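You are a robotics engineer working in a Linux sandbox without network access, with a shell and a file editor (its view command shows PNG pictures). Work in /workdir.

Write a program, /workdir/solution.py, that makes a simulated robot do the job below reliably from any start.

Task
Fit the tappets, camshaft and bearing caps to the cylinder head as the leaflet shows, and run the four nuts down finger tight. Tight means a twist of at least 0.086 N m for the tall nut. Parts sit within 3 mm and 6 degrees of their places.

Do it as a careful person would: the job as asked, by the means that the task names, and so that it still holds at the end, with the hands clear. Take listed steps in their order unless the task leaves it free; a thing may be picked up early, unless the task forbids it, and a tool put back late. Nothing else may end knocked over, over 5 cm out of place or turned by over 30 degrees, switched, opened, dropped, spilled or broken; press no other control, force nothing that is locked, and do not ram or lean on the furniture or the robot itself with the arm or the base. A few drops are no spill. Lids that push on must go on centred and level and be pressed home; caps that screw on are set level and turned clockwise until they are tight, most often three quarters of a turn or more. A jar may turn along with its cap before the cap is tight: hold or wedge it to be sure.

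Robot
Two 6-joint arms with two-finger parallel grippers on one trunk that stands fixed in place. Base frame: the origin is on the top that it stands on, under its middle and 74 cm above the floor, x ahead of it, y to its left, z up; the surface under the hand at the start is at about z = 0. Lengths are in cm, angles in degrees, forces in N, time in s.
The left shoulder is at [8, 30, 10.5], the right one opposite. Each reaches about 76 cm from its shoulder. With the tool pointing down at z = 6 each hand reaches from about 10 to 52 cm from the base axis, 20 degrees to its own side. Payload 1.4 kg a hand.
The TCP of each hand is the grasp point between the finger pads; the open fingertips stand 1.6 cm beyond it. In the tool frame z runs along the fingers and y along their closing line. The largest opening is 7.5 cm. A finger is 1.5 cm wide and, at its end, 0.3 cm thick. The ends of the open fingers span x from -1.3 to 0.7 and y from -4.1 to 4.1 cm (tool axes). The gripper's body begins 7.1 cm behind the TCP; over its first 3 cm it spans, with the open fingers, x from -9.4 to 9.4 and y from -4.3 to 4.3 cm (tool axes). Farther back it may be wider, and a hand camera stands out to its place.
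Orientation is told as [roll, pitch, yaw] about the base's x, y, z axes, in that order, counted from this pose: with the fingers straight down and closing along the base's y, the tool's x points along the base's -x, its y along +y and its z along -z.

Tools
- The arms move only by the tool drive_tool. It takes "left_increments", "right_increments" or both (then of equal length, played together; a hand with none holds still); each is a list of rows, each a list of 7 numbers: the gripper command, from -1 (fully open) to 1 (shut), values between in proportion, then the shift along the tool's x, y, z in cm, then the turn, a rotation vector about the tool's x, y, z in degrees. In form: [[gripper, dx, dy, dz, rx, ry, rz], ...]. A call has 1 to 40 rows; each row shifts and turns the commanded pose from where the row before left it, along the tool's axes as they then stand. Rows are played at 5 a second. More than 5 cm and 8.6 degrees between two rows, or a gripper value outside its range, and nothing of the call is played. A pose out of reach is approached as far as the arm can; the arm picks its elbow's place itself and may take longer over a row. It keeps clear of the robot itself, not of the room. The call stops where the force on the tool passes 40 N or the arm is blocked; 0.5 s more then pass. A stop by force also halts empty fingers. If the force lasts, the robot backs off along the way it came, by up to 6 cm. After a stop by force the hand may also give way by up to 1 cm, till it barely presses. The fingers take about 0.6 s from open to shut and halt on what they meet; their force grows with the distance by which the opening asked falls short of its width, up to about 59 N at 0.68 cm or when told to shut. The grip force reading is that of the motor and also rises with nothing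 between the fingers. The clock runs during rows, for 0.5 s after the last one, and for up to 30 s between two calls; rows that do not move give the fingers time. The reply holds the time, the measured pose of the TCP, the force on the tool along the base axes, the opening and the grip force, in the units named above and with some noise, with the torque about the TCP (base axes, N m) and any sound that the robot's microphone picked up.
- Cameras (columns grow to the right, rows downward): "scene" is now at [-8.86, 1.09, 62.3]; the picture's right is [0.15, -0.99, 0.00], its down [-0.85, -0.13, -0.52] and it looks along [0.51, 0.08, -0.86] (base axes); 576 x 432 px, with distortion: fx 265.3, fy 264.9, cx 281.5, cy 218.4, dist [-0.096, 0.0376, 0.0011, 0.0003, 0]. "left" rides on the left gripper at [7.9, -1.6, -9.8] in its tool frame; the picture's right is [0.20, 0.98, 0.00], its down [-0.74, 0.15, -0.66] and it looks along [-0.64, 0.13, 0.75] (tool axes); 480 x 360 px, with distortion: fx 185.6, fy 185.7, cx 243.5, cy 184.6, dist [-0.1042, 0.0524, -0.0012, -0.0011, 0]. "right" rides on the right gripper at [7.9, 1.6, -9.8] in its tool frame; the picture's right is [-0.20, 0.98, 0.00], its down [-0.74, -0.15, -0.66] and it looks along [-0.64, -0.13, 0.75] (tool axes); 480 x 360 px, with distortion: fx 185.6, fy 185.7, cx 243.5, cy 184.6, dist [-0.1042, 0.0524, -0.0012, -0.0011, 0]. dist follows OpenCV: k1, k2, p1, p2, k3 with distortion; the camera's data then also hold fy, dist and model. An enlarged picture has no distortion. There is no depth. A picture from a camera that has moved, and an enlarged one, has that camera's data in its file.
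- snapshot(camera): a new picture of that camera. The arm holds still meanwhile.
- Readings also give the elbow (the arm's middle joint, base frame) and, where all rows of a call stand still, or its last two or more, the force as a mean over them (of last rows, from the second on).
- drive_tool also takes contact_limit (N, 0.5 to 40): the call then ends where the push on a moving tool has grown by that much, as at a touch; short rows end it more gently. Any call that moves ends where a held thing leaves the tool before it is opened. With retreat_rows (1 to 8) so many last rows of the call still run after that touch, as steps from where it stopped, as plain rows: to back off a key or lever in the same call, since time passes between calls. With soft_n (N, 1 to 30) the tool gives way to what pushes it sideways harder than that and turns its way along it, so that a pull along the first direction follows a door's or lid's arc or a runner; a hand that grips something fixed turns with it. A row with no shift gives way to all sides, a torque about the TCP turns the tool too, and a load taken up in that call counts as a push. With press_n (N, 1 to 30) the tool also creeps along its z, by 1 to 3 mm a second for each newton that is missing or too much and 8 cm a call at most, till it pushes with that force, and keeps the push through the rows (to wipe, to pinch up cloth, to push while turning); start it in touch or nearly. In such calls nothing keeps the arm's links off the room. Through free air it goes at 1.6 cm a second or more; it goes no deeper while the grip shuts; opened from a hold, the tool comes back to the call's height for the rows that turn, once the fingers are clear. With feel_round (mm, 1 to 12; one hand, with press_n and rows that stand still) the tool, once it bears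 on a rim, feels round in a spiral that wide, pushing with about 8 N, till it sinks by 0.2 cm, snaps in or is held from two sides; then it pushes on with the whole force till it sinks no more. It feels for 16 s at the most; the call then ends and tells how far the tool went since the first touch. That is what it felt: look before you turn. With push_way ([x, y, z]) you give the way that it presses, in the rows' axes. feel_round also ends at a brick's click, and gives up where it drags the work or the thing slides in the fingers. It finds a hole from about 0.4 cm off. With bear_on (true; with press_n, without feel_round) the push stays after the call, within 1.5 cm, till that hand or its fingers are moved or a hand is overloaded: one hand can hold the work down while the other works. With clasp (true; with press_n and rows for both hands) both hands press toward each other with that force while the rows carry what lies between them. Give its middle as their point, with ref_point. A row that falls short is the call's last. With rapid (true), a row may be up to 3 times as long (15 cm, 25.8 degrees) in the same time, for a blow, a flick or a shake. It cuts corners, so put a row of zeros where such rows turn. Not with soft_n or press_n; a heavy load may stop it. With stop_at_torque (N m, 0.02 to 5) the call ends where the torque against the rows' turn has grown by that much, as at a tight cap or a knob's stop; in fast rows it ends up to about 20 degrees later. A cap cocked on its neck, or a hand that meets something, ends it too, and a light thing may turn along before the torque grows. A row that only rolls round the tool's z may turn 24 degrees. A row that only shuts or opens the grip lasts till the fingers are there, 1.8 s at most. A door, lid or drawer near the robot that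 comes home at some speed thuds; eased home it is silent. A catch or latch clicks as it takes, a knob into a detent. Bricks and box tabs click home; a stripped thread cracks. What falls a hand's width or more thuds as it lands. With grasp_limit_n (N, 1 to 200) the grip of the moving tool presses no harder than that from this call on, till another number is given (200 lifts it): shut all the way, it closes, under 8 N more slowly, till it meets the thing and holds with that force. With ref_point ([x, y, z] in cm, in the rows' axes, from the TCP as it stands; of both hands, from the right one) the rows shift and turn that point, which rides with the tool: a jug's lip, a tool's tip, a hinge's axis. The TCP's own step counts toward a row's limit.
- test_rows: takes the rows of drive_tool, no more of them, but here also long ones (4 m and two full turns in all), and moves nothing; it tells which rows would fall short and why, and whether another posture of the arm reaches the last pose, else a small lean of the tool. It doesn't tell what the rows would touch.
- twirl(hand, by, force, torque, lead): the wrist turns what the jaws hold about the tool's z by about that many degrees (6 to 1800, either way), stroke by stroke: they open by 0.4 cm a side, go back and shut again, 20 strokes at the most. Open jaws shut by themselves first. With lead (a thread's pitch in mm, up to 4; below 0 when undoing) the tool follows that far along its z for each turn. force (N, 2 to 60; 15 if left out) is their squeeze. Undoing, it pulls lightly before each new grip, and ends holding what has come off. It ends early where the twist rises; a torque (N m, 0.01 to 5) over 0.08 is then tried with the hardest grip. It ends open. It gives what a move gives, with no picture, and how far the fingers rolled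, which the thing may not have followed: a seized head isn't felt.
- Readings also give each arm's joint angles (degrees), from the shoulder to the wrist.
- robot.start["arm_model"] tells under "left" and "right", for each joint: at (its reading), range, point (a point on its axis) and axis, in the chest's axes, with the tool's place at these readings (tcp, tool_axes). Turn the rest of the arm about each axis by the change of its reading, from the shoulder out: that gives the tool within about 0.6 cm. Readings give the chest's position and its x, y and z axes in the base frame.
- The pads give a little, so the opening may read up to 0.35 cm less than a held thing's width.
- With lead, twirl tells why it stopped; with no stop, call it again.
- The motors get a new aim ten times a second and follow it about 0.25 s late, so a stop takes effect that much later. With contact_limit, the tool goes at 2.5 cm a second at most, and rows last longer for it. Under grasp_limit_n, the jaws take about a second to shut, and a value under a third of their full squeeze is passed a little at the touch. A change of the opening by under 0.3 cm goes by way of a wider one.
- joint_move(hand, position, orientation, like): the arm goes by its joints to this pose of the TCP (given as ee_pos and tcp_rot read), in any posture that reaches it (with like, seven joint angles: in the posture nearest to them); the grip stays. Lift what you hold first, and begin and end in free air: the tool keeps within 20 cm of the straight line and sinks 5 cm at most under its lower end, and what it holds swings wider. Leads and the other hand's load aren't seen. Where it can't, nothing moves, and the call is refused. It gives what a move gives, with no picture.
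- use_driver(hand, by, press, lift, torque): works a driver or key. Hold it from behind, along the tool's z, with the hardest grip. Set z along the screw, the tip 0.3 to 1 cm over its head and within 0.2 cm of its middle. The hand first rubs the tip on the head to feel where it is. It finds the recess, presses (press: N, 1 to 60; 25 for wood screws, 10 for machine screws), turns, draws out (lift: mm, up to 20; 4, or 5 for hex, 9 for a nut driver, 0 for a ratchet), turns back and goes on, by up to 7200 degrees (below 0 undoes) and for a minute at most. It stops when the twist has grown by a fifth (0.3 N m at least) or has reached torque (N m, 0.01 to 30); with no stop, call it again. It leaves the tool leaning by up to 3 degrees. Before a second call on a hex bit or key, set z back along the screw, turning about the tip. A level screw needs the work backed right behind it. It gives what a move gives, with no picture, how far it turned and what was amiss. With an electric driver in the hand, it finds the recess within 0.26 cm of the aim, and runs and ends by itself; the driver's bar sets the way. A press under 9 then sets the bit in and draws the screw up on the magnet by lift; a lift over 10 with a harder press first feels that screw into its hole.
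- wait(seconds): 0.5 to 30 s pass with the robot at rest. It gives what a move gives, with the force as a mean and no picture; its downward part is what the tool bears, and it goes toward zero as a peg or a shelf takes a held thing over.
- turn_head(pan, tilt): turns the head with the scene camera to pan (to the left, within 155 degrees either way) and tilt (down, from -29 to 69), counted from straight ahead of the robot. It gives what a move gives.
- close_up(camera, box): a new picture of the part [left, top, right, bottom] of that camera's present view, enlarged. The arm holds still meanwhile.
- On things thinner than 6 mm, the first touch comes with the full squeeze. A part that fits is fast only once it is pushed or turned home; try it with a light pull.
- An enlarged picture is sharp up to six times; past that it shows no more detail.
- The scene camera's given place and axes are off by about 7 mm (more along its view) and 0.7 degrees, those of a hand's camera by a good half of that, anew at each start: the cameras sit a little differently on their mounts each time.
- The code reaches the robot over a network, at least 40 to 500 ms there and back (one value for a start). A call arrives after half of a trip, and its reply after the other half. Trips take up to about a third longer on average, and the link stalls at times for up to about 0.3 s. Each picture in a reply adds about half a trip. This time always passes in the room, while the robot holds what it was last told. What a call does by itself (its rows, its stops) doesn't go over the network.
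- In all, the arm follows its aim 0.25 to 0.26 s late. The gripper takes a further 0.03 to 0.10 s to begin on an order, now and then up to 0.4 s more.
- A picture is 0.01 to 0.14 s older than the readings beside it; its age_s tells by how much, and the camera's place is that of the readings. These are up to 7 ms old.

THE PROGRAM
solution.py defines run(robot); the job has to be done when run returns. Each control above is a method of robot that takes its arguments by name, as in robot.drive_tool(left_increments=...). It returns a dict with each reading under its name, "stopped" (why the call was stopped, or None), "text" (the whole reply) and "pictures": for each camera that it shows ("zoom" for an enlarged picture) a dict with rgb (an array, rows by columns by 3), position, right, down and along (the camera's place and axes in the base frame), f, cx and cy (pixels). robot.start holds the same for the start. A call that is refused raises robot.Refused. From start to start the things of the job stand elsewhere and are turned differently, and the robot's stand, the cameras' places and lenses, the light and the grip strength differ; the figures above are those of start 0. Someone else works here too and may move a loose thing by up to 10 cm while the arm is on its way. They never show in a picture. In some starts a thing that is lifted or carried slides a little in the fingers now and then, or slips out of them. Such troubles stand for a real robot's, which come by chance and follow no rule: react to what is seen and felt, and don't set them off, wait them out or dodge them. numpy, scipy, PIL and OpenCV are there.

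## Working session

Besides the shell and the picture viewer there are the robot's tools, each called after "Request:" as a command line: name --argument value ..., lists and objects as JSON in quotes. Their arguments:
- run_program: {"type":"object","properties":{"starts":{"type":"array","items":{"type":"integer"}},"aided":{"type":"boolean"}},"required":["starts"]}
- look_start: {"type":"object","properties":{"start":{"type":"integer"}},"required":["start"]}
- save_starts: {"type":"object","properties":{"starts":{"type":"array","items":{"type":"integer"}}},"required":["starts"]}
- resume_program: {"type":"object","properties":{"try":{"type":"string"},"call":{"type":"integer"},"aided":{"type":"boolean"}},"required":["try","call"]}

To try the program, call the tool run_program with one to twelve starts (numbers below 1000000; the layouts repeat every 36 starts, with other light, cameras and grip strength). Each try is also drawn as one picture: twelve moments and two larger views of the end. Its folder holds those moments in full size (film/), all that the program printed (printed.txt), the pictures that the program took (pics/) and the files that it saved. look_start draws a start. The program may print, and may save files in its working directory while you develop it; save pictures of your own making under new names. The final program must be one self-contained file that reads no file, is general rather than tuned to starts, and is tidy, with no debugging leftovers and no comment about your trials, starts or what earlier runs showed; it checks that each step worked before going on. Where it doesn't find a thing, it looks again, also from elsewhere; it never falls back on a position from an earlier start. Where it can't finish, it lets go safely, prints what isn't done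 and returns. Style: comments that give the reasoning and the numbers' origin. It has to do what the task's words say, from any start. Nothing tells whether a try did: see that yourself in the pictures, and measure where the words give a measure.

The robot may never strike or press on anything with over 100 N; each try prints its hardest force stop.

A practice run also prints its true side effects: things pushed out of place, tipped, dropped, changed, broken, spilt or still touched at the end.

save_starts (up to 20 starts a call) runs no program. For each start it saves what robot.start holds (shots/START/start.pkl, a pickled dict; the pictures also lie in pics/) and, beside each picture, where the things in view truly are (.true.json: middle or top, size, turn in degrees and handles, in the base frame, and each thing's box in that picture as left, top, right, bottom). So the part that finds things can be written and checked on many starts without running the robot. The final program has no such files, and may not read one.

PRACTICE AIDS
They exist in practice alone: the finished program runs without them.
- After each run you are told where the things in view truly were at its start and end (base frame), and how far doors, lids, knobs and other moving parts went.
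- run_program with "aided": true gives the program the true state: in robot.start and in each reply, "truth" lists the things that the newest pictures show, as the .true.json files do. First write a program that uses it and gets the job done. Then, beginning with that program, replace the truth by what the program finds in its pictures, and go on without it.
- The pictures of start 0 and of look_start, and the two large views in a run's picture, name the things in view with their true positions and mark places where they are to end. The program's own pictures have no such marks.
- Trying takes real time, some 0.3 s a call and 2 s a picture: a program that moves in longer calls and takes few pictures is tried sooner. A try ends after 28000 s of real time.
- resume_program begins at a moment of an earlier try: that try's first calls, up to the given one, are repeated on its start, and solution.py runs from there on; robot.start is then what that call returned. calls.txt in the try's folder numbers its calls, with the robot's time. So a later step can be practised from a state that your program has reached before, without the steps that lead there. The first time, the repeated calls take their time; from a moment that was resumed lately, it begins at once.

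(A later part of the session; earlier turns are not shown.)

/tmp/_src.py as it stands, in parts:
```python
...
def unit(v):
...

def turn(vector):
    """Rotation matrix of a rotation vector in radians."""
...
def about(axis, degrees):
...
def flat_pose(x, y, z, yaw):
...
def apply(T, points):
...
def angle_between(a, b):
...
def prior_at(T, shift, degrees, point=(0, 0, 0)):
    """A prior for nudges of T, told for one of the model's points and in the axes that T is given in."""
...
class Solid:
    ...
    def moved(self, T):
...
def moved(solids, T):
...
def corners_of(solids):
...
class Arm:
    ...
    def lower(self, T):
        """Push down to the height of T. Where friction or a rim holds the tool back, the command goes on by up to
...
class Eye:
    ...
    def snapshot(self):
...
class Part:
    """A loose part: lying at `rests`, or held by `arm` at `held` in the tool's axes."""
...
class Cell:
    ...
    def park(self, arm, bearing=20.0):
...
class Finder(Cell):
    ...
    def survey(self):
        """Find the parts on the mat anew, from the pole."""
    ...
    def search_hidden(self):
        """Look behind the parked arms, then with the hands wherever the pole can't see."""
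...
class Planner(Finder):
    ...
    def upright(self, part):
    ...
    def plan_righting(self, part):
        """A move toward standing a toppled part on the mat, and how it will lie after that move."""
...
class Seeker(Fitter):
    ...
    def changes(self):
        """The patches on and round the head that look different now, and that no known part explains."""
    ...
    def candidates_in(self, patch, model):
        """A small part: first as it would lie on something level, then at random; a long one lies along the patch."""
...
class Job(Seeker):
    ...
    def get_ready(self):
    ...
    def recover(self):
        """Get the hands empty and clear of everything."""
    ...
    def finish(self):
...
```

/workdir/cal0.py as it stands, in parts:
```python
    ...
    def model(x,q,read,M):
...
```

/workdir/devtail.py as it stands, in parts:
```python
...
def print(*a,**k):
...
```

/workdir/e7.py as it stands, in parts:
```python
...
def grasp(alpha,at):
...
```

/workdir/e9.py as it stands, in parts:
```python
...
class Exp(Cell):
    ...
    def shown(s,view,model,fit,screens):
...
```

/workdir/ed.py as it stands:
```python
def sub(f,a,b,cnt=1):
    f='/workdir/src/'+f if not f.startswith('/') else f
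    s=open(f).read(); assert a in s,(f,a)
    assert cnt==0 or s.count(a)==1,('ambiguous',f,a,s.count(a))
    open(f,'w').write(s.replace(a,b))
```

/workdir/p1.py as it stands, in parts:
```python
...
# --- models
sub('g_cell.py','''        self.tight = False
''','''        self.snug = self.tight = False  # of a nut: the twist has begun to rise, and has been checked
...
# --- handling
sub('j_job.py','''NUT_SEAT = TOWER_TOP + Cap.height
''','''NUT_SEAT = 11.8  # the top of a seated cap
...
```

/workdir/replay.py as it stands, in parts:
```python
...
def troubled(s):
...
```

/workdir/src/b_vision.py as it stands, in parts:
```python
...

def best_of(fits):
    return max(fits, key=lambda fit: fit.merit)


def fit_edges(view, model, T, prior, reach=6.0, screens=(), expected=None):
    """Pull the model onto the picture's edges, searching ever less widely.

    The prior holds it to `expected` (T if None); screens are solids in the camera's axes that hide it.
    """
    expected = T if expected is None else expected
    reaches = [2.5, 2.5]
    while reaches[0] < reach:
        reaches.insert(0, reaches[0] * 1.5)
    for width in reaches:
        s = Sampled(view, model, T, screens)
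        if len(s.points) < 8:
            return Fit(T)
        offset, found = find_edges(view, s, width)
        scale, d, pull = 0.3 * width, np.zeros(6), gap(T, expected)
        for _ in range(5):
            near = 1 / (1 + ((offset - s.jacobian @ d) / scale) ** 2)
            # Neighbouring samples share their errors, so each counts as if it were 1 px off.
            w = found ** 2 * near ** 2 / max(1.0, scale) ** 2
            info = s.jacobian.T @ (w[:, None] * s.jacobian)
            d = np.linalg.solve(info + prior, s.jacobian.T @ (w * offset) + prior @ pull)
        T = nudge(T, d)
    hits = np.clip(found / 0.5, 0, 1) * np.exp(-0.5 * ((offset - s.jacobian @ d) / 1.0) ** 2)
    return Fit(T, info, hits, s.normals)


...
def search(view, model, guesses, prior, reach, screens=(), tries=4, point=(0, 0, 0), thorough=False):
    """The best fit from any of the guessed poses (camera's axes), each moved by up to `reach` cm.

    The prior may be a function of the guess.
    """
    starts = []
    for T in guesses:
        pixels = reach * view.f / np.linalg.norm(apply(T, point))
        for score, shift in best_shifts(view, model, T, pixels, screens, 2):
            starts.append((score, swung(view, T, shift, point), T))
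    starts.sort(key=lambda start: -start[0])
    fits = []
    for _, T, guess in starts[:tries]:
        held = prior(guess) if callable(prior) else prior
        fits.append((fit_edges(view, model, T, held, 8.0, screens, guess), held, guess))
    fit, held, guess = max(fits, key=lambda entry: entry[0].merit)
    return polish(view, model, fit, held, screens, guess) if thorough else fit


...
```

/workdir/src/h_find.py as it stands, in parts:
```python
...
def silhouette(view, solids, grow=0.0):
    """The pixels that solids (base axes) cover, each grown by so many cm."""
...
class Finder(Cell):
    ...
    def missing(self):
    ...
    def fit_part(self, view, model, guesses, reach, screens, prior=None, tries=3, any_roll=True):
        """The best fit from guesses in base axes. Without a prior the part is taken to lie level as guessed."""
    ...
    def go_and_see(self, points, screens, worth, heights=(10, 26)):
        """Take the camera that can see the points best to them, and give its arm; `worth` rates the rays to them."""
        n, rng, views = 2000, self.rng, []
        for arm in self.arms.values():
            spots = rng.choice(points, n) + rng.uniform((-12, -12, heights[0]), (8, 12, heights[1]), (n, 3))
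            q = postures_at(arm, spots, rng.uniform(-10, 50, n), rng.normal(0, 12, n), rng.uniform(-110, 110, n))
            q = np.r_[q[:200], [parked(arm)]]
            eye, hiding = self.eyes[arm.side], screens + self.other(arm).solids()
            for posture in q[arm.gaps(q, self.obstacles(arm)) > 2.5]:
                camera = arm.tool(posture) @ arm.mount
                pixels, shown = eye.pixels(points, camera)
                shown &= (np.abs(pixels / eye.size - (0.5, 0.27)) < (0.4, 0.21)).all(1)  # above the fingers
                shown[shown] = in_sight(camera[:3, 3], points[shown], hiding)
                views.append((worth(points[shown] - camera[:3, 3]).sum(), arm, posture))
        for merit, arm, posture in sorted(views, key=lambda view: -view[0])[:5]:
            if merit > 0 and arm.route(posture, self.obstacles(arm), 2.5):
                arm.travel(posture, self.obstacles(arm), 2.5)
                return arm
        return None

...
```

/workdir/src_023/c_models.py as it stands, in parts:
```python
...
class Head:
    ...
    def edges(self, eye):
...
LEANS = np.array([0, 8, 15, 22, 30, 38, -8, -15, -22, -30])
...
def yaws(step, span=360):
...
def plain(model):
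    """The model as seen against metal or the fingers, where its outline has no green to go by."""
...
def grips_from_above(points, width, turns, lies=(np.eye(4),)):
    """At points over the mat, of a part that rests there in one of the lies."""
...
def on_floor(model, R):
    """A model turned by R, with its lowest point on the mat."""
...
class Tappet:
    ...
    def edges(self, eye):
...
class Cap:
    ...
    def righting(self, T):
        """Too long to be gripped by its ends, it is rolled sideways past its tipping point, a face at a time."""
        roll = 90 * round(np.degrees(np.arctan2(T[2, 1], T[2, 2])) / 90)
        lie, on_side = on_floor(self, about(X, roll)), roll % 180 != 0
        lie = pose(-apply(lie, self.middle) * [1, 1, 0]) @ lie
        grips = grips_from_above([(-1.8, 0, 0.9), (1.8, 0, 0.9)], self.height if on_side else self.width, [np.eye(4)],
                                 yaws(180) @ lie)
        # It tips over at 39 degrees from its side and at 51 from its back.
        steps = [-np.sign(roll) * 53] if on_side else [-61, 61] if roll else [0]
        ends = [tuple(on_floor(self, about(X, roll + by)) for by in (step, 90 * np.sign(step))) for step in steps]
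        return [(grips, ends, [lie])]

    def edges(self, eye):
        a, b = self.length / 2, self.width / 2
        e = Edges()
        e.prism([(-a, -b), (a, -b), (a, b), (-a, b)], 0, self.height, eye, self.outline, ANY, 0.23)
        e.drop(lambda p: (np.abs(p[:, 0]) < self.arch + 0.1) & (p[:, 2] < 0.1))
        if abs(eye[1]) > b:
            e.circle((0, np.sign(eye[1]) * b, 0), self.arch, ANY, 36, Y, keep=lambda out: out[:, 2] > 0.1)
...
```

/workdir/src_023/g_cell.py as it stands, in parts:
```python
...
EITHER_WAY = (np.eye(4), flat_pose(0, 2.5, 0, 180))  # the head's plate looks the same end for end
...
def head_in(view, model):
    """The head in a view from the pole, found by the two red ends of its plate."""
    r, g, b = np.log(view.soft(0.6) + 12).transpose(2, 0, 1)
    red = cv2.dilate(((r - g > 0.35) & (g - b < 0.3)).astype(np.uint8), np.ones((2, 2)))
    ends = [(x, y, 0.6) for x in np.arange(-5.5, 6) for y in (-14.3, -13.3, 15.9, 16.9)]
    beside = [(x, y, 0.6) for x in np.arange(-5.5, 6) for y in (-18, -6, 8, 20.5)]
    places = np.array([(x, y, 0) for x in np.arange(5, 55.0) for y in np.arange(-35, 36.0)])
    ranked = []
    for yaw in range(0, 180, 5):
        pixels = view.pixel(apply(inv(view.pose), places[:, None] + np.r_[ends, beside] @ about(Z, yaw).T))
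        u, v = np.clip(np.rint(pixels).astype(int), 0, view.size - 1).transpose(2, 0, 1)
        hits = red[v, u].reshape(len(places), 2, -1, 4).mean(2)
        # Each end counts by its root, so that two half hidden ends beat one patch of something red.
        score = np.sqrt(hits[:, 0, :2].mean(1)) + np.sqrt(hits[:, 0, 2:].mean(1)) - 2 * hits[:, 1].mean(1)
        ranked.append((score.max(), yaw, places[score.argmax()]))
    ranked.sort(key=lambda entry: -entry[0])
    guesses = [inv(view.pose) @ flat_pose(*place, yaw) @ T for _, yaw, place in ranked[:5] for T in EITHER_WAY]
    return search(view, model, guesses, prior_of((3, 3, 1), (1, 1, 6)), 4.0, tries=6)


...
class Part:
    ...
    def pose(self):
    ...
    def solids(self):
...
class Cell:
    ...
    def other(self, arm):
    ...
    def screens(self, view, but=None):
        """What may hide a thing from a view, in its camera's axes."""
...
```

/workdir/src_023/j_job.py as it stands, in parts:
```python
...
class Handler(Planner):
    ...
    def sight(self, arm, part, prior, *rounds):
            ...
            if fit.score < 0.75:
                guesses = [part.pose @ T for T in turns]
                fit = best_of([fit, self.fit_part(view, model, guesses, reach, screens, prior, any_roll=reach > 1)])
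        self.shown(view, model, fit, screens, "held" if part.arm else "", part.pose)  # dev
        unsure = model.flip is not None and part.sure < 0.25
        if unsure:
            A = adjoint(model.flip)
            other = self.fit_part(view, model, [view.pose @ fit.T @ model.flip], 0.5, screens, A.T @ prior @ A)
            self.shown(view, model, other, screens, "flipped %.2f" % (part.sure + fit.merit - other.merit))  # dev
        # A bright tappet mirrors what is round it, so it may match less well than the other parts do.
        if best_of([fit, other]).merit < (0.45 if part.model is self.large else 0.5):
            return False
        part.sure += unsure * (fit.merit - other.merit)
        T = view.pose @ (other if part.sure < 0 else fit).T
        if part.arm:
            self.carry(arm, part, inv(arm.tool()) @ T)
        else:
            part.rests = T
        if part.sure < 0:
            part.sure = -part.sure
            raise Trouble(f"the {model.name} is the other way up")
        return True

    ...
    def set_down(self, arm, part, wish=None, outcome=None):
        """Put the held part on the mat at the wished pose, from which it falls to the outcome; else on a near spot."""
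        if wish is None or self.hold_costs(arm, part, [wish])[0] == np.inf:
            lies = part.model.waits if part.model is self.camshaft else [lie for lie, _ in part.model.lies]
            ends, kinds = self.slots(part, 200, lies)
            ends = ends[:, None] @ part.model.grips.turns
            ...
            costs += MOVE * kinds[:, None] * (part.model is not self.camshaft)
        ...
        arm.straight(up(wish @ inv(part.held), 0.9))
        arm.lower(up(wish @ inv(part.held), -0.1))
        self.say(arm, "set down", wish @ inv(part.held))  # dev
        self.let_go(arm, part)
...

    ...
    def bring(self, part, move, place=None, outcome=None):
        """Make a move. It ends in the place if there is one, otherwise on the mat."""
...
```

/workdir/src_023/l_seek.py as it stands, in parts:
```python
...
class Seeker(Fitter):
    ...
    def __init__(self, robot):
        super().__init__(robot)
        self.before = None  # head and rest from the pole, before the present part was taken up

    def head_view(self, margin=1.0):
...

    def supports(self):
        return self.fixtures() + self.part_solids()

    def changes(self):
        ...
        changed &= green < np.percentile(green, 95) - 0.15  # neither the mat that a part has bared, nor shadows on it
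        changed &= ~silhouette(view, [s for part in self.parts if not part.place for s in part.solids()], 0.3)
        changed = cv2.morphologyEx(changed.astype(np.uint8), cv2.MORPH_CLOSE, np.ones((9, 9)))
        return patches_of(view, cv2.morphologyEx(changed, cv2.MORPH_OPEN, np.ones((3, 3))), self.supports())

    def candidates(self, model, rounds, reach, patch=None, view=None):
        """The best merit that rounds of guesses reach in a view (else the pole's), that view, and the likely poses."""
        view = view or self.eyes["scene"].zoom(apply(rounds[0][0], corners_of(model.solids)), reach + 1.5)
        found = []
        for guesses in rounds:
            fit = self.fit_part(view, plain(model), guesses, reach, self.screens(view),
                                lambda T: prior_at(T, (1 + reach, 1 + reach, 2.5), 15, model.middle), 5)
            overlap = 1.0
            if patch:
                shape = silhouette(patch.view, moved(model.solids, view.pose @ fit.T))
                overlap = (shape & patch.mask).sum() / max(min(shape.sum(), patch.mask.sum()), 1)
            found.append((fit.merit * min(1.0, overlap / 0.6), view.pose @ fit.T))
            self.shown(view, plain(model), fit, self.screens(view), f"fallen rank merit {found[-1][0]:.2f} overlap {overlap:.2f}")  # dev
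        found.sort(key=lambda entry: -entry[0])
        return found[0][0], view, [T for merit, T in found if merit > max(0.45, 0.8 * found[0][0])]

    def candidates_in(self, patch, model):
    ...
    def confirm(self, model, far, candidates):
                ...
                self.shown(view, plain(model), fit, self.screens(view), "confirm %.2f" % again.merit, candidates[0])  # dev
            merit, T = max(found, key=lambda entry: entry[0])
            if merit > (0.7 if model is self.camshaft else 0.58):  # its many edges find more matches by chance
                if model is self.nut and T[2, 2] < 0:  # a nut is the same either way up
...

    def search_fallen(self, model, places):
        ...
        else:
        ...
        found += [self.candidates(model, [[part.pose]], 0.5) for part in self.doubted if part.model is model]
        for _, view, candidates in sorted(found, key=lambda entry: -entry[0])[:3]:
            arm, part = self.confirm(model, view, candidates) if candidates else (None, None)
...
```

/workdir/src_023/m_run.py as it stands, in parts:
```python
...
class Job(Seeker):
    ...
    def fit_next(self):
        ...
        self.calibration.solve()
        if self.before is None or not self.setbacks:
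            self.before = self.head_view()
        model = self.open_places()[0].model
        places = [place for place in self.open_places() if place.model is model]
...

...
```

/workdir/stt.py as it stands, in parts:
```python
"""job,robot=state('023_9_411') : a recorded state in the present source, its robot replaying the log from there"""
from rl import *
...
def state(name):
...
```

```bash
cd /workdir && cat src/e_arm.py; cat devtail.py; cat ev.py; cat rl.py
```

```text
# ---------------------------------------------------------------- the arm: its bulk and its motion

class Trouble(Exception):
    """A step did not work out; whoever catches it looks again and tries anew."""


def finger_balls():
    """Balls (x, y, z, radius) that fill one finger, y counted from its inner face."""
    balls, z = [], FINGER_TIP - 0.15
    while z > FINGER[-1, 0]:
        back, thick = (np.interp(-z, -FINGER[:, 0], FINGER[:, i]) for i in (1, 2))
        r, step = thick / 2, max(0.4, 0.55 * thick)
        xs = np.linspace(back + r, FINGER_FRONT - r, 2 + int((FINGER_FRONT - back - thick) / step))
        balls += [(x, r, z, r) for x in xs]
        z -= step
    return np.array(balls)


FINGER_BALLS = finger_balls()
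# The gripper's plate and motor, and the camera on its stalk, from the robot's description.
HAND_BALLS = np.array([(x, y, -8.7, 2.0) for x in (-7.6, -5.3, -3, -0.7) for y in (-2.6, 0, 2.6)]
                      + [(-4.4, 0, z, 3.4) for z in (-11.5, -14, -16.6)]
                      + [(x, 0, -12, 1.8) for x in (0.5, 3, 5.5)])
CAMERA_RADIUS, LINK_RADIUS = 2.4, 3.8


def balls_of(model, step=0.45):
    """Points (x, y, z, 0) spread over the edges of a model's solids."""
    points = []
    for solid in model.solids:
        for face in ConvexHull(solid.corners).simplices:
            for a, b in itertools.combinations(solid.corners[face], 2):
                points += list(np.linspace(a, b, 2 + int(np.linalg.norm(b - a) / step)))
    points = np.array(points)
    points = points[np.unique(np.floor(points / step), axis=0, return_index=True)[1]]
    return np.c_[points, np.zeros(len(points))]


def clearance(centres, radii, solids, floor=0.0, enough=3.0):
    """For each row of balls the least gap to the solids and the level `floor`, counted up to `enough`."""
    flat = centres.reshape(-1, 3)
    gaps = np.minimum(centres[..., 2] - radii - floor, enough).ravel()
    radii = np.broadcast_to(radii, centres.shape[:-1]).ravel()
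    rise = flat[:, 2] - radii - enough
    order = np.argsort(rise)
    for solid in solids:
        low, high = solid.corners.min(0), solid.corners.max(0)
        near = order[:np.searchsorted(rise, high[2], sorter=order)]
        for axis in (1, 0):
            near = near[np.abs(flat[near, axis] - (low[axis] + high[axis]) / 2)
                        < (high[axis] - low[axis]) / 2 + radii[near] + enough]
        if len(near):
            outside = np.linalg.norm(np.maximum(np.maximum(low - flat[near], flat[near] - high), 0), axis=1)
            inside = solid.distance(flat[near])
            distance = np.where(outside > 0, np.maximum(outside, inside), inside)
            gaps[near] = np.minimum(gaps[near], distance - radii[near])
    return gaps.reshape(centres.shape[:-1]).min(-1)


def way_of(corners):
    """Postures from corner to corner, without the first, at most 1.5 cm apart at the hand."""
    return np.concatenate([np.linspace(a, b, 2 + int(np.abs((b - a) * LEVERS).sum() / 1.5))[1:]
                           for a, b in zip(corners, corners[1:])])


def apart(q, other):
    """Roughly by how many cm postures differ from another."""
    return np.linalg.norm((q - other) * LEVERS, axis=-1)


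def drawn_back(T, distance):
    """Tool poses moved as nearly upward as they can be without a finger brushing what lies between the two."""
    way = unit(Z - T[..., 2:3, 1] * T[..., :3, 1])
    return poses(T[..., :3, 3] + distance * way, T[..., :3, :3])


LEVERS = np.radians([40, 35, 30, 22, 17, 10])  # cm that the hand's far parts move for a degree of each joint
FRICTION = np.array([0.22, 0.62, 0.5, 0.3, 0.38, 0.35])  # degrees by which each joint trails its command
PLAY = np.array([0.135, 0, 0, 0, 0.035, 0.04])  # degrees by which a link trails its motor; weight holds the others
STIFFNESS = np.array([80, 80, 80, 10, 10, 10]) * 100 * np.pi / 180  # N cm for a degree off the command
WIDEST = 7.5


class Arm:
    """One arm. Postures are in motor degrees; tool poses are true ones, as far as the calibration knows."""

    def __init__(self, robot, side):
        self.robot, self.side = robot, side
        self.chain = Chain(robot.start, side)
        self.q = self.first_q = self.chain.solve(read_pose(robot.start, side))
        self.play = np.zeros(6)
        self.note(robot.start)
        self.aim = self.q.copy()  # the commanded posture, which the robot keeps but does not tell
        self.asked, self.left_over = WIDEST, np.eye(4)
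        self.told_mount = inv(read_pose(robot.start, side)) @ View(robot.start["pictures"][side]).read
        self.mount = self.told_mount
        self.errors = np.zeros(13)  # six joint offsets, the give of four joints under the hand's weight, a shift
        self.load = None  # the balls of a held thing, in the tool's axes
        self.weight, self.weight_at = 0.0, np.zeros(3)
        self.adrift = False  # a stop has made the command uncertain
        self.snags = []  # postures in which a grasp has lately failed

    def note_pose(self, T):
        q = self.chain.solve(T)
        self.q, self.play = q, np.clip(self.play - (q - self.q), -PLAY, PLAY)

    def note(self, reply):
        self.note_pose(read_pose(reply, self.side))
        self.opening = reply[self.side + "_opening"]

    def bent(self, q, errors=None):
        """The true joint angles at motor angles q."""
        errors = self.errors if errors is None else errors
        joints, R = self.chain.frame(q)
        hand = joints[..., 3, :] + 6 * R[..., 2]
        hinge = spin(2, q[..., 0])[..., 1]
        axes = np.stack([hinge, hinge, hinge, (R @ spin(2, -q[..., 5]))[..., 0]], -2)
        levers = (np.cross(hand[..., None, :] - joints, -Z) * axes).sum(-1)
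        true = q + errors[:6]
        true[..., 1:5] += errors[6:10] * levers
        return true

    def tool(self, q=None, errors=None):
        errors = self.errors if errors is None else errors
        return pose(errors[10:]) @ self.chain.tool(self.bent(self.q + self.play if q is None else q, errors))

    def posture(self, T):
        q = true = self.chain.solve(pose(-self.errors[10:]) @ T)
        for _ in range(2):
            q = true - (self.bent(q) - q)
        return q

    def balls(self, q, opening, load=None):
        """Centres (postures x balls x 3) and radii of the balls that fill the hand, and centres along the arm."""
        fingers = [FINGER_BALLS * [1, s, 1, 1] + [0, s * opening / 2, 0, 0] for s in (-1, 1)]
        own = np.concatenate(fingers + [HAND_BALLS, [np.r_[self.mount[:3, 3], CAMERA_RADIUS]]]
                             + ([] if load is None else [load]))
        joints, R = self.chain.frame(self.bent(np.atleast_2d(q)))
        joints += self.errors[10:]
        hand = joints[:, 3:] + (own[:, :3] + self.chain.reach) @ R.transpose(0, 2, 1)
        links = [np.linspace(joints[:, i], joints[:, i + 1], n, axis=1) for i, n in ((0, 6), (1, 7), (2, 2))]
        return hand, own[:, 3], np.concatenate(links, 1)

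    def gaps(self, q, solids, opening=None, load=None, tips=0.0):
        """For each posture the least gap to the solids and the mat, and from the hand to its own arm.

        The fingertips and the load are credited with `tips` cm above the mat, where they are meant to come near it.
        """
        hand, radii, links = self.balls(q, self.opening if opening is None else opening, load)
        floor = np.where(radii < 0.4, -tips, 0.0)
        own = [self.chain.base + z * Z for z in (2, 6, 10)]
        own = np.concatenate([np.broadcast_to(own, (len(links), 3, 3)), links[:, :5]], 1)
        from_own = np.linalg.norm(hand[:, ::2, None] - own[:, None], axis=-1).min(-1) - radii[::2]
        return np.minimum.reduce([clearance(hand, radii, solids, floor), clearance(links[:, 2:], LINK_RADIUS, solids),
                                  from_own.min(-1) - LINK_RADIUS - 2.5])

    def solids(self, q=None):
        """This arm as others have to see it."""
        q = self.q if q is None else q
        joints = self.chain.frame(self.bent(q))[0] + self.errors[10:]
        T = self.tool(q)
        links = [drum(a - 4 * unit(b - a), b + 4 * unit(b - a), 4.8, 8) for a, b in zip(joints, joints[1:])]
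        hand = [box((-9.4, 1), (-6.5, 6.5), (-19, -5)), drum(self.mount[:3, 3] + X, (0, 0, -12), 2.6, 8)]
        foot = drum(self.chain.base, self.chain.base + 13 * Z, 5.5, 8)
        return [foot] + links + moved(hand + Fingers(self.opening).screens, T)

    def give(self, q, force, point=(0, 0, 0)):
        """Degrees by which the command must lead q for a point of the tool to bear with that force (N)."""
        arm = self.chain.tool(q)[:3, :3] @ np.asarray(point, float)
        return self.chain.jacobian(q).T @ np.r_[force, np.cross(arm, force)] / STIFFNESS

    def command(self, q):
        """The command that holds the arm at q with its load."""
        return q + self.give(q, self.weight * Z, self.weight_at) if self.weight else q

    def rows(self, postures, openings):
        """The rows through postures, and what their rounding leaves over. The robot counts in hundredths, and
        rows add up, so each row makes good the rounding of the one before."""
        tools, scale = self.chain.tool(np.array(postures)), np.r_[1, 1, 1, np.degrees([1, 1, 1])]
        T, rows = tools[0] @ self.left_over, []
        for target, opening in zip(tools[1:], openings):
            row = (gap(T, target) * scale).round(2)
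            T = nudge(T, row / scale)
            rows.append([float(1 - 2 * opening / WIDEST), *row.tolist()])
        return rows, inv(tools[-1]) @ T

    def barred(self, aims, opening):
        """The first posture on a way at which the robot's own guard against touching itself would halt, or None."""
        path = np.r_[[self.aim], way_of([self.aim, *aims])]
        path = path[np.linspace(0, len(path) - 1, min(len(path), 41)).round().astype(int)]
        reply = self.robot.test_rows(**{self.side + "_increments": self.rows(path, [opening] * len(path))[0]})
        short = re.search(r"row (\d+)", reply["text"])
        return path[int(short[1])] if short else None

    def drive(self, aims, openings=None, step=3.0, **options):
        """Play commanded postures, in rows of at most `step` cm. Tells whether the robot stopped early."""
        path, asked = [self.aim], []
        for i, aim in enumerate(aims):
            aim = np.clip(aim, self.chain.limits[:, 0] + 0.2, self.chain.limits[:, 1] - 0.2)
            self.asked = self.asked if openings is None else openings[i]
            for n in itertools.count(1):
                part = np.linspace(path[-1], aim, n + 1)
                T = self.chain.tool(part)
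                steps = np.array([gap(a, b) for a, b in zip(T, T[1:])]).reshape(-1, 2, 3)
                if (np.linalg.norm(steps, axis=-1) < (step, np.radians(8.4))).all():  # a row may turn by 8.6 degrees
                    break
            path += list(part[1:])
            asked += [self.asked] * n
        rows, self.left_over = self.rows(path, asked)
        for first in range(0, len(rows), 40):
            chunk = rows[first:first + 40]
            reply = self.robot.drive_tool(**{self.side + "_increments": chunk}, **options)
            self.note(reply)
            self.aim = path[first + len(chunk)]
            if reply["stopped"] or "out of reach" in reply["text"]:
                slipped = self.load is not None and "left the tool" in reply["text"]
                self.weight *= not slipped
                self.aim, self.adrift = self.command(self.q), True  # after a stop it lies about where the tool is
                if slipped:
                    raise Trouble("a part slipped out of the fingers")
                return True
        return False

    def aims_for(self, postures):
        """The commands for a move along postures: each joint's leads by its friction, so that it arrives."""
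        aims, before = [], self.q + self.play
        lead = np.clip(self.aim - self.command(before), -FRICTION, FRICTION)
        for q in postures:
            moves = np.abs(q - before) > 0.12
            lead = np.where(moves, (FRICTION + PLAY) * np.sign(q - before), 0.7 * lead)
            aims.append(self.command(q) + lead)
            before = np.where(moves, q, before)
        return aims

    def glide(self, postures, step=3.0, **options):
        return self.drive(self.aims_for(postures), step=step, **options)

    def straight(self, T, step=1.5, **options):
        """Move the tool in a straight line to T."""
        start = self.tool()
        d = gap(start, T)
        n = 1 + int(max(np.linalg.norm(d[:3]) / step, np.degrees(np.linalg.norm(d[3:])) / 6))
        postures = self.posture(np.array([nudge(start, d * (i + 1) / n) for i in range(n)]))
        if np.isnan(postures).any():
            raise Trouble("a straight move leaves the arm's reach")
        return self.glide(postures, step=2 * step, **options)

    def settle(self, T, tolerance=0.06, tries=4):
        """Come to rest at T in free air. A dying shake frees each joint from its friction."""
        q = self.posture(T)
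        if np.isnan(q).any():
            raise Trouble("a pose is out of the arm's reach")
        for _ in range(tries):
            rest = self.command(q)
            self.drive([rest + (-1) ** i * FRICTION * (2 - 0.17 * i) for i in range(8)] + [rest])
            # The arm now stands at its command, so a difference is an error in what we hold the command to be.
            off, self.play, self.adrift = self.q - q, np.zeros(6), False
            self.aim = self.aim + np.where(np.abs(off) > FRICTION, 0.9, 0.4) * off
            miss = self.tool()[:3, 3] - T[:3, 3]
            if np.linalg.norm(miss * [1, 1, 0.4]) < tolerance:
                break

    def land(self, T, tolerance=0.06, tries=5):
        """Come down onto T. The joints stop short by their friction, but by the same each time that they come
        from the same side: so back off and come again, with the miss taken off."""
        q = self.posture(T)
        back = self.posture(up(T, 0.7)) - q
        if np.isnan(back).any():
            raise Trouble("a pose is out of the arm's reach")
        back = np.where(back < 0, -1, 1) * np.maximum(np.abs(back), 0.5)
        lead = -np.sign(back) * (FRICTION + PLAY)
        for _ in range(tries):
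            rest = self.command(q)
            self.drive([rest + back - lead] * 2 + [rest + back / 2 + lead, rest + lead, rest + lead])
            lead -= 0.5 * (self.q + self.play - q)
            if np.linalg.norm((self.tool() - T)[:3, 3] * [1, 1, 0.15]) < tolerance:
                break

    def push(self, start, end, step=0.4, **options):
        """Go on as far as from one tool pose to the other, the command keeping its present lead."""
        d = gap(start, end)
        n = 1 + int(max(np.linalg.norm(d[:3]) / step, np.degrees(np.linalg.norm(d[3:])) / 6))
        postures = self.posture(np.array([nudge(start, d * i / n) for i in range(n + 1)]))
        if np.isnan(postures).any():
            raise Trouble("a straight move leaves the arm's reach")
        return self.drive(self.aim + postures[1:] - postures[0], **options)

    def lower(self, T):
        """Push down to the height of T. Where friction or a rim holds the tool back, the command goes on by up to
        7 mm, which is about 6 N. Tells how far above T the tool has stayed."""
        for most in (np.inf, 0.35, 0.35):
            above = self.tool()[2, 3] - T[2, 3]
            if above > 0.15:
                self.push(up(T, above), up(T, above - min(above, most)), 0.3)
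        return self.tool()[2, 3] - T[2, 3]

    def grip(self, opening, rows=4, **options):
        self.drive([self.aim] * rows, [opening] * rows, **options)

    def unload(self):
        """Leave the load's weight to what it rests on, or the hand would spring up as it opens."""
        if self.weight:
            bearing = self.command(self.q) - self.q
            self.weight = 0.0
            self.drive(np.linspace(self.aim, self.aim - bearing, 5))

    def route(self, goal, solids, margin=1.5, opening=None, onward=()):
        """Corner postures of a free way to the goal, or None. Near its ends it may be as tight as they are.

        The robot's guard has to allow it, and the postures `onward` too; where it halts one way, no other is tried.
        """
        start, rng, halts = self.q, np.random.default_rng(0), []
        ends = self.gaps(np.array([start, goal]), solids, opening, self.load)

        def free(corners):
            q, whole = way_of([start, *corners]), way_of([start, *corners, *onward])
            if any(apart(whole, halt).min() < min(2, apart(start, halt) / 2) for halt in halts):
                return False
            far = [np.abs((q - end) * LEVERS).sum(1) for end in (start, goal)]
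            need = np.minimum(margin, np.minimum(ends[0] + 0.1 * far[0], ends[1] + 0.1 * far[1]) - 0.25)
            if any((self.gaps(q[i::3], solids, opening, self.load) < need[i::3]).any() for i in range(min(3, len(q)))):
                return False
            halt = self.barred(self.aims_for([*corners, *onward]), self.asked if opening is None else opening)
            if halt is not None:
                halts.append(halt)
            return halt is None

        if free([goal]):
            return [goal]
        # Detours: two postures along the way, raised at the shoulder and otherwise varied.
        for spread in (0.5, 1.0, 2.0):
            share = np.sort(rng.choice([0, 0, 0.3, 0.5, 0.7, 1, 1], (150, 2)), axis=1)[..., None]
            change = rng.normal(0, spread, (150, 1, 6)) * [3, 6, 10, 12, 6, 12] - [0, 12 * spread, 0, 0, 0, 0]
            vias = start + share * (goal - start) + change + rng.normal(0, 3 * spread, (150, 2, 6))
            vias = np.clip(vias, self.chain.limits[:, 0] + 4, self.chain.limits[:, 1] - 4)
            vias = vias[self.gaps(vias.reshape(-1, 6), solids, opening, self.load).reshape(-1, 2).min(1) > margin]
            ways = [[a, b, goal] for a, b in vias]
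            for way in sorted(ways, key=lambda way: apart(np.array(way), [start, *way[:-1]]).sum()):
                if len(halts) < 20 and free(way):
                    return way
        return None

    def travel(self, goal, solids, margin=1.5, step=3.5):
        way = None if np.isnan(goal).any() else self.route(goal, solids, margin)
        if way is None:
            raise Trouble(f"no free way for the {self.side} arm")
        if self.glide(way, step):
            raise Trouble(f"the {self.side} arm was stopped on its way")


# ---- development tail (not part of the final program)
import pickle as _pickle, time as _time, os as _os, traceback as _tb
cv2.setNumThreads(1)
np.set_printoptions(precision=2,suppress=True,linewidth=220,floatmode='fixed',sign=' ')
_log=open('dev.txt','w'); _print=print
def print(*a,**k):
    _print(*a,file=_log,flush=True)
    if a and str(a[0]).startswith(('Not done','All parts','real ','The hands')): _print(str(a[0])[:200])
def _pack(r):
    r=dict(r)
    if r.get('pictures'):
        r['pictures']={k:dict(p,rgb=cv2.imencode('.png',np.asarray(p['rgb']),[cv2.IMWRITE_PNG_COMPRESSION,1])[1]) for k,p in r['pictures'].items()}
    return r
class Recorder:
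    def __init__(s,robot):
        s._robot=robot; s.start=robot.start; s.Refused=robot.Refused; s.count=0; s.things={}; s.last=robot.start; s.truth=robot.start.get('truth') or []; s.alltruth=list(s.truth)
        s.file=open('log.pkl','wb'); s.put(('start',{},_pack(robot.start)))
    def put(s,x): _pickle.dump(x,s.file); s.file.flush()
    def __getattr__(s,name):
        f=getattr(s._robot,name)
        def call(**kw):
            r=f(**kw); s.count+=1; s.put((name,kw,_pack(r)))
            if r.get('pictures') and 'truth' in r: s.truth=r['truth']; s.alltruth+=r['truth']
            if 'time_s' in r: s.last=r
            if name=='drive_tool' and s.extra(): print('  ',s.count,'!!',s.extra())
            return r
        return call
    def extra(s): return [l for l in s.last['text'].split('\n') if l and not l.startswith(('time_s','left_','right_','chest','head pan')) and 'allow a turn' not in l]
def _note(s,*a,truth=None):
    t=''
    if truth is not None:
        m=apply(truth.pose,truth.model.middle)
        t=[(t['name'][:7],t['centre'],t['yaw'],t['tilt']) for t in s.robot.truth if truth.model.name.split()[-1] in t['name'] and np.linalg.norm(np.array(t['centre'])-m)<2.2]
    print(s.robot.count,'t%.0f'%s.robot.last['time_s'],*['%.2f'%x if isinstance(x,float) else x for x in a],t,flush=True)
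def _shown(s,view,model,fit,screens,note='',guess=None):
    name=getattr(model,'name',type(model).__name__)
    s.robot.put(('fit',s.robot.count,dict(name=name,note=note,T=fit.T,pose=view.pose,score=fit.score,count=fit.count,screens=[(x.corners,x.planes) for x in screens],plain=getattr(model,'outline',None) is ANY)))
    if name=='Head': guess=s.head
    g=''
    if guess is not None:
        d=gap(guess,view.pose@fit.T); g='%s %s'%(d[:3],np.degrees(d[3:]))
    print('    ',s.robot.count,view.eye.name,'sees',name,note,'%.2f'%fit.score,fit.count,g)
def _say(s,arm,what,T=None,twist=False):
    e='' if T is None else 'err %s %s'%((arm.tool()-T)[:3,3],np.degrees(gap(T,arm.tool())[3:]))
    if twist: e+=' twist %.3f M %s'%(np.linalg.solve(arm.chain.jacobian(arm.q).T,STIFFNESS*(arm.aim-arm.q))[5]/100,s.robot.last[arm.side+'_moment'])
    print('  ',s.robot.count,what,e,'F',np.round(s.robot.last[arm.side+'_contact_force']),'op',arm.opening,s.robot.last[arm.side+'_finger_force'])
def _surveyed(s):
    s.note('survey: missing',[m.name for m in s.missing()],'head',s.head[:2,3],yaw_of(s.head[:3,0]),'cpu',_time.process_time())
    for p in s.parts:
        if p.place: continue
        m=apply(p.pose,p.model.middle); T=[t for t in s.robot.alltruth if p.model.name.split()[-1] in t['name'] and (p.model.name.split()[0] in t['name'])]
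        t=min(T,key=lambda t:np.linalg.norm(m-t['centre'])) if T else None
        print('     ',p.model.name,m,'yaw %.0f tilt %.0f'%(yaw_of(p.pose[:3,1]),angle_between(p.pose[:3,2],Z)),t and (m-t['centre'],t['yaw'],t['tilt']))
def _troubled(s):
    if not isinstance(__import__('sys').exc_info()[1],Trouble): print(_tb.format_exc()); _print('EXCEPTION',_tb.format_exc()[-600:])
    s.note('TROUBLE at',[f.name for f in _tb.extract_tb(__import__('sys').exc_info()[2])][1:],[(a.side,a.tool()[:3,3]) for a in s.arms.values()])
Cell.note=_note; Cell.shown=_shown; Cell.say=_say; Cell.surveyed=_surveyed; Cell.troubled=_troubled
_run=run
def run(robot):
    t=_time.time()
    try: _run(Recorder(robot))
    finally: print('real %.0f cpu %.0f'%(_time.time()-t,_time.process_time()))
"""ev.py 019 : drops and setbacks of a batch"""
import sys,glob,os,re
for d in sorted(glob.glob('/workdir/runs/%s_start*'%sys.argv[1]),key=lambda d:int(d.split('start')[1])):
    if len(sys.argv)>2 and d.split('start')[1] not in sys.argv[2:]: continue
    f=d+'/dev.txt' if os.path.exists(d+'/dev.txt') else d+'/printed.txt'
    print('==',os.path.basename(d)); last=None; k=0; n='0'
    for l in open(f):
        m=re.match(r'\s*(\d+) ',l)
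        if m: n=m.group(1)
        if 'slipped out' in l and last and 'INJECT' in last: continue
        if re.search('INJECT|Setback|confirmed|Traceback|Error|All parts|Not done',l) or ('!!' in l and 'torque grew' not in l):
            l=l.strip()[:150]
            if l!=last:
                k+=1
                if k<16: print('  ',n,l)
            last=l
"""run logs: rl.py RUN n n n  -> fits at these calls drawn to v/a.png"""
from dev import *
import cv2
G=load_src(); globals().update(G)
def runpath(r): return r if os.path.isdir(r) else glob.glob('/workdir/runs/%s*_start%s'%tuple(r.split(':')))[0]
def unpack(r):
    r=dict(r)
    if r.get('pictures'): r['pictures']={k:dict(p,rgb=cv2.imdecode(p['rgb'],1)) for k,p in r['pictures'].items()}
    return r
def load(run):
    calls,fits=[],[]
    with open(runpath(run)+'/log.pkl','rb') as f:
        while True:
            try: x=pickle.load(f)
            except Exception: break
            if x[0]=='fit': fits.append(dict(x[2],n=x[1]))
            else: calls.append(x)
    return calls,fits
MODELS={'large tappet':Tappet('large tappet',1.45),'small tappet':Tappet('small tappet',1.2),'nut':Nut(),'cap':Cap(),'camshaft':Camshaft(),'Head':Head(),'Leaflet':Leaflet()}
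def view_at(calls,n):
    p=unpack(calls[n][2])['pictures']; return View(p.get('zoom') or list(p.values())[0])
def fit_view(calls,f):
    n=f['n']
    while not calls[n][2].get('pictures'): n-=1
    v=view_at(calls,n); v.pose=f['pose']; m=MODELS[f['name']]
    return v,(plain(m) if f['plain'] else m),[Solid(c,p) for c,p in f['screens']]
def show(items,cols=3,scale=1.2,raw=False):
    imgs,labels=[],[]
    for run,ns in items:
        calls,fits=load(run)
        for n in ns:
            F=[f for f in fits if f['n']==n]
            if F:
                f=max(F,key=lambda f:f['score']); v,m,s=fit_view(calls,f)
                im=draw(v,m,f['T'],s,scale,G) if not raw else cv2.resize(v.rgb,None,fx=scale,fy=scale); labels.append('%s %d %s %.2f'%(run,n,f['name'],f['score']))
            else: im=cv2.resize(view_at(calls,n).rgb,None,fx=scale,fy=scale); labels.append('%s %d'%(run,n))
            imgs.append(cv2.resize(im,(int(480*scale),int(360*scale)),interpolation=cv2.INTER_AREA))
    sheet('/workdir/v/a.png',imgs,cols,labels)
if __name__=='__main__':
    items=[]; raw=False; scale=1.1; cols=3
    for a in sys.argv[1:]:
        if a=='raw': raw=True
        elif a.startswith('x'): scale=float(a[1:])
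        elif a.startswith('c'): cols=int(a[1:])
        elif ':' in a: items.append((a,[]))
        else: items[-1][1].append(int(a))
    show(items,cols,scale,raw)
```

```bash
cd /workdir && cat > /tmp/ed1.py <<'EOF'
from ed import sub
# 1. the picture from before
sub('l_seek.py','''        self.before = None  # head and rest from the pole, before the present part was taken up
''','''        self.before = None  # head and rest from the pole, when no part was astray
        self.fitted_before = []
''')
sub('l_seek.py','''    def supports(self):''','''    def remember_head(self):
        if self.before is None or not (self.setbacks or self.missing()):
            self.before, self.fitted_before = self.head_view(), [part for part in self.parts if part.place]

    def supports(self):''')
sub('l_seek.py','''        changed &= ~silhouette(view, [s for part in self.parts if not part.place for s in part.solids()], 0.3)
''','''        explained = [s for part in self.parts if part not in self.fitted_before for s in part.solids()]
        changed &= ~silhouette(view, explained, 0.3)
''')
sub('m_run.py','''        if self.before is None or not self.setbacks:
            self.before = self.head_view()
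''','''        self.remember_head()
''')
# 2. shake and refit
sub('l_seek.py','''        found = []
        for guesses in rounds:
            fit = self.fit_part(view, plain(model), guesses, reach, self.screens(view),
                                lambda T: prior_at(T, (1 + reach, 1 + reach, 2.5), 15, model.middle), 5)
            overlap = 1.0
            if patch:
                shape = silhouette(patch.view, moved(model.solids, view.pose @ fit.T))
                overlap = (shape & patch.mask).sum() / max(min(shape.sum(), patch.mask.sum()), 1)
            found.append((fit.merit * min(1.0, overlap / 0.6), view.pose @ fit.T))
            self.shown(view, plain(model), fit, self.screens(view), f"fallen rank merit {found[-1][0]:.2f} overlap {overlap:.2f}")  # dev
        found.sort(key=lambda entry: -entry[0])
        return found[0][0], view, [T for merit, T in found if merit > max(0.45, 0.8 * found[0][0])]
''','''
        def rated(guesses, reach):
            fit = self.fit_part(view, plain(model), guesses, reach, self.screens(view),
                                lambda T: prior_at(T, (1 + reach, 1 + reach, 2.5), 15, model.middle), 5)
            overlap = 1.0
            if patch:
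                shape = silhouette(patch.view, moved(model.solids, view.pose @ fit.T))
                overlap = (shape & patch.mask).sum() / max(min(shape.sum(), patch.mask.sum()), 1)
            self.shown(view, plain(model), fit, self.screens(view), f"fallen rank merit {fit.proof * min(1.0, overlap / 0.6):.2f} overlap {overlap:.2f}")  # dev
            return fit.proof * min(1.0, overlap / 0.6), view.pose @ fit.T

        found = best_first(rated(guesses, reach) for guesses in rounds)
        for rank in (0, 1, 2, 0, 1, 2, 0, 0, 0, 0) if patch else ():  # a fair match may have a good one close by
            if found[0][0] < 0.8 and found[rank][0] > 0.3:
                found[rank] = best_first([found[rank], rated(self.shaken(model, found[rank][1], view), 1.2)])[0]
                found = best_first(found)
        return found[0][0], view, [T for merit, T in found if merit > max(0.45, 0.8 * found[0][0])]
''')
sub('l_seek.py','''    def candidates(self, model, rounds, reach, patch=None, view=None):''','''    def shaken(self, model, T, view):
        """Guesses near T: its corners are turned by about 5 mm, and its distance is changed by about 1 cm."""
        corners, middle = corners_of(model.solids) - model.middle, apply(T, model.middle)
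        levers = np.array([np.linalg.norm(np.cross(axis, corners), axis=1).max() for axis in (X, Y, Z)])
        middles = middle + np.outer(self.rng.normal(0, 1, 30), unit(middle - view.pose[:3, 3]))
        return [pose(at, T[:3, :3] @ turn(self.rng.normal(0, 0.55 / levers))) @ pose(-model.middle) for at in middles]

    def candidates(self, model, rounds, reach, patch=None, view=None):''')
sub('l_seek.py','''            merit, T = max(found, key=lambda entry: entry[0])
''','''            merit, T = best_first(found)[0]
''')
sub('l_seek.py','''in sorted(found, key=lambda entry: -entry[0])[:3]:''','''in best_first(found)[:3]:''')
sub('b_vision.py','''def fit_edges(''','''def best_first(entries):
    """Tuples in the order of their first items, which are merits."""
    return sorted(entries, key=lambda entry: -entry[0])


def fit_edges(''')
sub('b_vision.py','''    starts.sort(key=lambda start: -start[0])
    fits = []
    for _, T, guess in starts[:tries]:''','''    fits = []
    for _, T, guess in best_first(starts)[:tries]:''')
sub('g_cell.py','''    ranked.sort(key=lambda entry: -entry[0])
    guesses = [inv(view.pose) @ flat_pose(*place, yaw) @ T for _, yaw, place in ranked[:5] for T in EITHER_WAY]
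''','''    guesses = [inv(view.pose) @ flat_pose(*at, yaw) @ T for _, yaw, at in best_first(ranked)[:5] for T in EITHER_WAY]
''')
sub('h_find.py','''in sorted(views, key=lambda view: -view[0])[:5]:''','''in best_first(views)[:5]:''')
# 3. which way up
sub('b_vision.py','''/ 15)


def best_of''','''/ 15)

    def lead(self, other):
        """By how much it beats a fit that shows other edges. Each sample counts for what it gains over chance."""
        return ((self.score - 0.42) * self.count - (other.score - 0.42) * other.count) / max(self.count, other.count, 1)


def best_of''')
sub('j_job.py','''"flipped %.2f" % (part.sure + fit.merit - other.merit))''','''"flipped %.2f" % (part.sure + fit.lead(other)))''')
sub('j_job.py','''        part.sure += unsure * (fit.merit - other.merit)
        T = view.pose @ (other if part.sure < 0 else fit).T
''','''        part.sure += unsure * fit.lead(other)
        flipped = part.sure < -0.03  # one picture's verdict scatters by about that much
        T = view.pose @ (other if flipped else fit).T
''')
sub('j_job.py','''        if part.sure < 0:
            part.sure = -part.sure''','''        if flipped:
            part.sure = -part.sure''')
# 4. righting a cap
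sub('c_models.py','''        """Too long to be gripped by its ends, it is rolled sideways past its tipping point, a face at a time."""
        roll = 90 * round(np.degrees(np.arctan2(T[2, 1], T[2, 2])) / 90)
        lie, on_side = on_floor(self, about(X, roll)), roll % 180 != 0
        lie = pose(-apply(lie, self.middle) * [1, 1, 0]) @ lie
        grips = grips_from_above([(-1.8, 0, 0.9), (1.8, 0, 0.9)], self.height if on_side else self.width, [np.eye(4)],
                                 yaws(180) @ lie)
        # It tips over at 39 degrees from its side and at 51 from its back.
        steps = [-np.sign(roll) * 53] if on_side else [-61, 61] if roll else [0]
        ends = [tuple(on_floor(self, about(X, roll + by)) for by in (step, 90 * np.sign(step))) for step in steps]
        return [(grips, ends, [lie])]
''','''        """Too long to be gripped by its ends, it is rolled sideways past its tipping point, a face at a time."""
        angle = np.degrees(np.arctan2(T[2, 1], T[2, 2]))
        rolls = dict.fromkeys(90 * round((angle + off) / 90) for off in (0, -25, 25))  # two, if it lies on an edge
        return [self.rolling(roll) for roll in rolls]

    def rolling(self, roll):
        lie, on_side = on_floor(self, about(X, roll)), roll % 180 != 0
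        lie = pose(-apply(lie, self.middle) * [1, 1, 0]) @ lie
        # High up, so that its own edge comes down on the mat before the lower finger does.
        points = [(x, 0, 1.35 if on_side else 1.15) for x in (-1.8, 1.8, -3.3, 3.3)]
        grips = grips_from_above(points, self.height if on_side else self.width, [np.eye(4)], yaws(180) @ lie)
        grips.efforts = 2 * grips.efforts + np.resize(np.repeat([0, 2], 2 * len(LEANS)), len(grips.holds))
        # It tips over at 39 degrees from its side and at 53 from its back.
        steps = [-np.sign(roll) * 53] if on_side else [-63, 63] if roll else [0]
        ends = [tuple(on_floor(self, about(X, roll + by)) for by in (step, 90 * np.sign(step))) for step in steps]
        return grips, ends, [lie]
''')
sub('j_job.py','''        arm.lower(up(wish @ inv(part.held), -0.1))
''','''        tips = outcome is not None and angle_between(wish[2, :3], outcome[2, :3]) > 26.5
        arm.lower(up(wish @ inv(part.held), -0.35 if tips else -0.1))  # to fall the right way it must bear on its edge
''')
EOF
python3 /tmp/ed1.py 2>&1 || (cp /tmp/ed1.py . && python3 ed1.py); awk 'length>120 && !/# dev$/' src/*.py; cat e12.py | head -60
```

```text
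import numpy as np, cv2
def run(robot):
    shots=[]
    def look(what):
        r=robot.snapshot(camera='scene'); p=r['pictures']['scene']
        t=[t for t in r['truth'] if 'cap' in t['name'] and t['centre'][1]>20]
        print(what,[(x['centre'],x['yaw'],x['tilt']) for x in t])
        q=np.array([p['right'],p['down'],p['along']])@(np.array([37.5,37.5,1])-p['position']); xy=q[:2]/q[2]; r2=xy@xy
        u=np.array([p['cx'],p['cy']])+p['f']*xy*(1+p['dist'][0]*r2+p['dist'][1]*r2*r2)
        z=robot.close_up(camera='scene',box=[int(u[0]-48),int(u[1]-36),int(u[0]+48),int(u[1]+36)])['pictures']['zoom']['rgb']
        r=robot.close_up(camera='left',box=[130,40,350,205]); h=r['pictures']['zoom']['rgb']
        print('    hand',[(x['centre'],x['yaw'],x['tilt']) for x in r['truth'] if 'cap' in x['name'] and x['centre'][1]>20])
        shots.append(np.vstack([cv2.resize(np.asarray(z),(400,300)),cv2.resize(np.asarray(h),(400,300))]))
    def go(rows):
        r=robot.drive_tool(left_increments=rows); print('  ',r['left_ee_pos'],r['left_tcp_rot'],r['left_contact_force'],r['left_opening'])
    look('held')
    go([[0.224,0,0,0,0,0,0]]*3); look('open')
    for i in range(3):
        go([[0.224,-0.15,0.4*(i<2),-0.8,0,0,0]]); look('back %d'%i)
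    cv2.imwrite('strip.png',np.hstack(shots)[...,::-1])
```

```bash
cd /workdir && python3 - <<'EOF'
from ed import sub
sub('j_job.py','''        tips = outcome is not None and angle_between(wish[2, :3], outcome[2, :3]) > 26.5
        arm.lower(up(wish @ inv(part.held), -0.35 if tips else -0.1))  # to fall the right way it must bear on its edge
''','''        rolled = part.model is self.cap and not self.upright(part)  # to fall the right way it has to bear on its edge
        arm.lower(up(wish @ inv(part.held), -0.35 if rolled else -0.1))
''')
EOF
diff -r src src_023 | grep -c '^[<>]'; grep -n "best_first" src/*.py | wc -l
cat > e13.py <<'EOF'


# ---- dev: practise rolling caps: put a cap on its back on purpose, then let the program right it
def _away(s,T):
    angle=np.degrees(np.arctan2(T[2,1],T[2,2])); roll=90*round(angle/90)
    grips,ends,lies=s.rolling(roll)
    steps=[np.sign(roll)*53] if roll%180 else [-61,61]
    return [(grips,[tuple(on_floor(s,about(X,roll+by)) for by in (step,90*np.sign(step))) for step in steps],lies)]
def _roll(p): return np.degrees(np.arctan2(p.pose[2,1],p.pose[2,2]))
def _script(robot):
    job=Job(robot); job.get_ready(); job.survey(); job.search_hidden(); job.unknown=[]
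    home=Cap.righting; away=True; upset=False; n=0; focus=None
    while n<_ROLLS:
        try:
            if upset:
                job.recover()
                if job.missing(): job.survey(); job.search_hidden(); job.unknown=[]
            upset=False; n+=1
            for arm in job.arms.values(): job.park(arm)
            caps=[p for p in job.parts if p.model is job.cap]
            bad=[p for p in caps if not job.upright(p)]
            if not bad: away=True
            part=bad[0] if bad else caps[n%len(caps)]
            if abs(_roll(part))>150: away=False
            Cap.righting=_away if away else home
            before=_roll(part); move,outcome=job.plan_righting(part)
            if move is None: print('ROLL no plan',before); continue
            part.sure=0.0
            try: job.bring(part,move,None,outcome)
            finally:
                job.eyes[move.arm.side].snapshot() if 0 else None
                m=part.middle; t=[(t['tilt'],t['centre']) for t in robot.truth if 'cap' in t['name'] and np.linalg.norm(np.array(t['centre'])-m)<4]
                print('ROLL','away' if away else 'HOME','from %.0f wanted %.0f'%(before,np.degrees(np.arctan2(outcome[2,1],outcome[2,2]))),'believed %.0f'%_roll(part),'truth',t,'stop' if move.goal is None else '')
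            job.setbacks=0
        except Exception as trouble:
            print(f"Setback: {trouble}."); job.troubled(); upset=True; job.setbacks+=1
    job.finish()
_run=_script; _ROLLS=12
EOF
./build.sh dev e13.py
```

```text
97
9
2858 solution.py
```

```bash
cd /workdir && cat > t54.py <<'EOF'
from stt import *
cv2.setNumThreads(1)
job,robot=state('023_9_411')
job.recover(); job.survey()
T=pose([25.6,-7.5,11.5],about(Z,0))
job.fitted_before=[p for p in job.parts if p.place]
robot.n=425
p=job.changes()[0]
for seed in range(4):
    job.rng=np.random.default_rng(seed); robot.n=427; t=time.time()
    m,view,c=job.candidates_in(p,job.cap)
    print(seed,'%.2f'%m,len(c),[ (apply(T,job.cap.middle).round(1),round(np.degrees(np.arctan2(T[2,1],T[2,2])))) for T in c[:2]],'%.1f s'%(time.time()-t))
    if m>0.7: good=c[0]
part=Part(job.cap,good,askew=True); job.parts.append(part); job.unknown=[]
job.allowed=lambda *a:True
t=time.time(); move,out=job.plan_righting(part)
print(move and (move.cost,move.arm.side,move.goal,move.opening,move.grasp[:3,3]),time.time()-t)
EOF
python3 t54.py
```

```text
0 0.87 1 [(array([25.7, -7.5, 11.4]), -61)] 11.8 s
1 0.87 1 [(array([25.7, -7.5, 11.4]), 61)] 13.4 s
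2 0.44 0 [] 18.3 s
3 0.87 1 [(array([25.7, -7.5, 11.4]), -61)] 12.0 s
(np.float64(9.554738053286785), 'left', np.int64(4), 2.6, array([-1.76, -1.78,  0.9 ])) 0.5228424072265625
```

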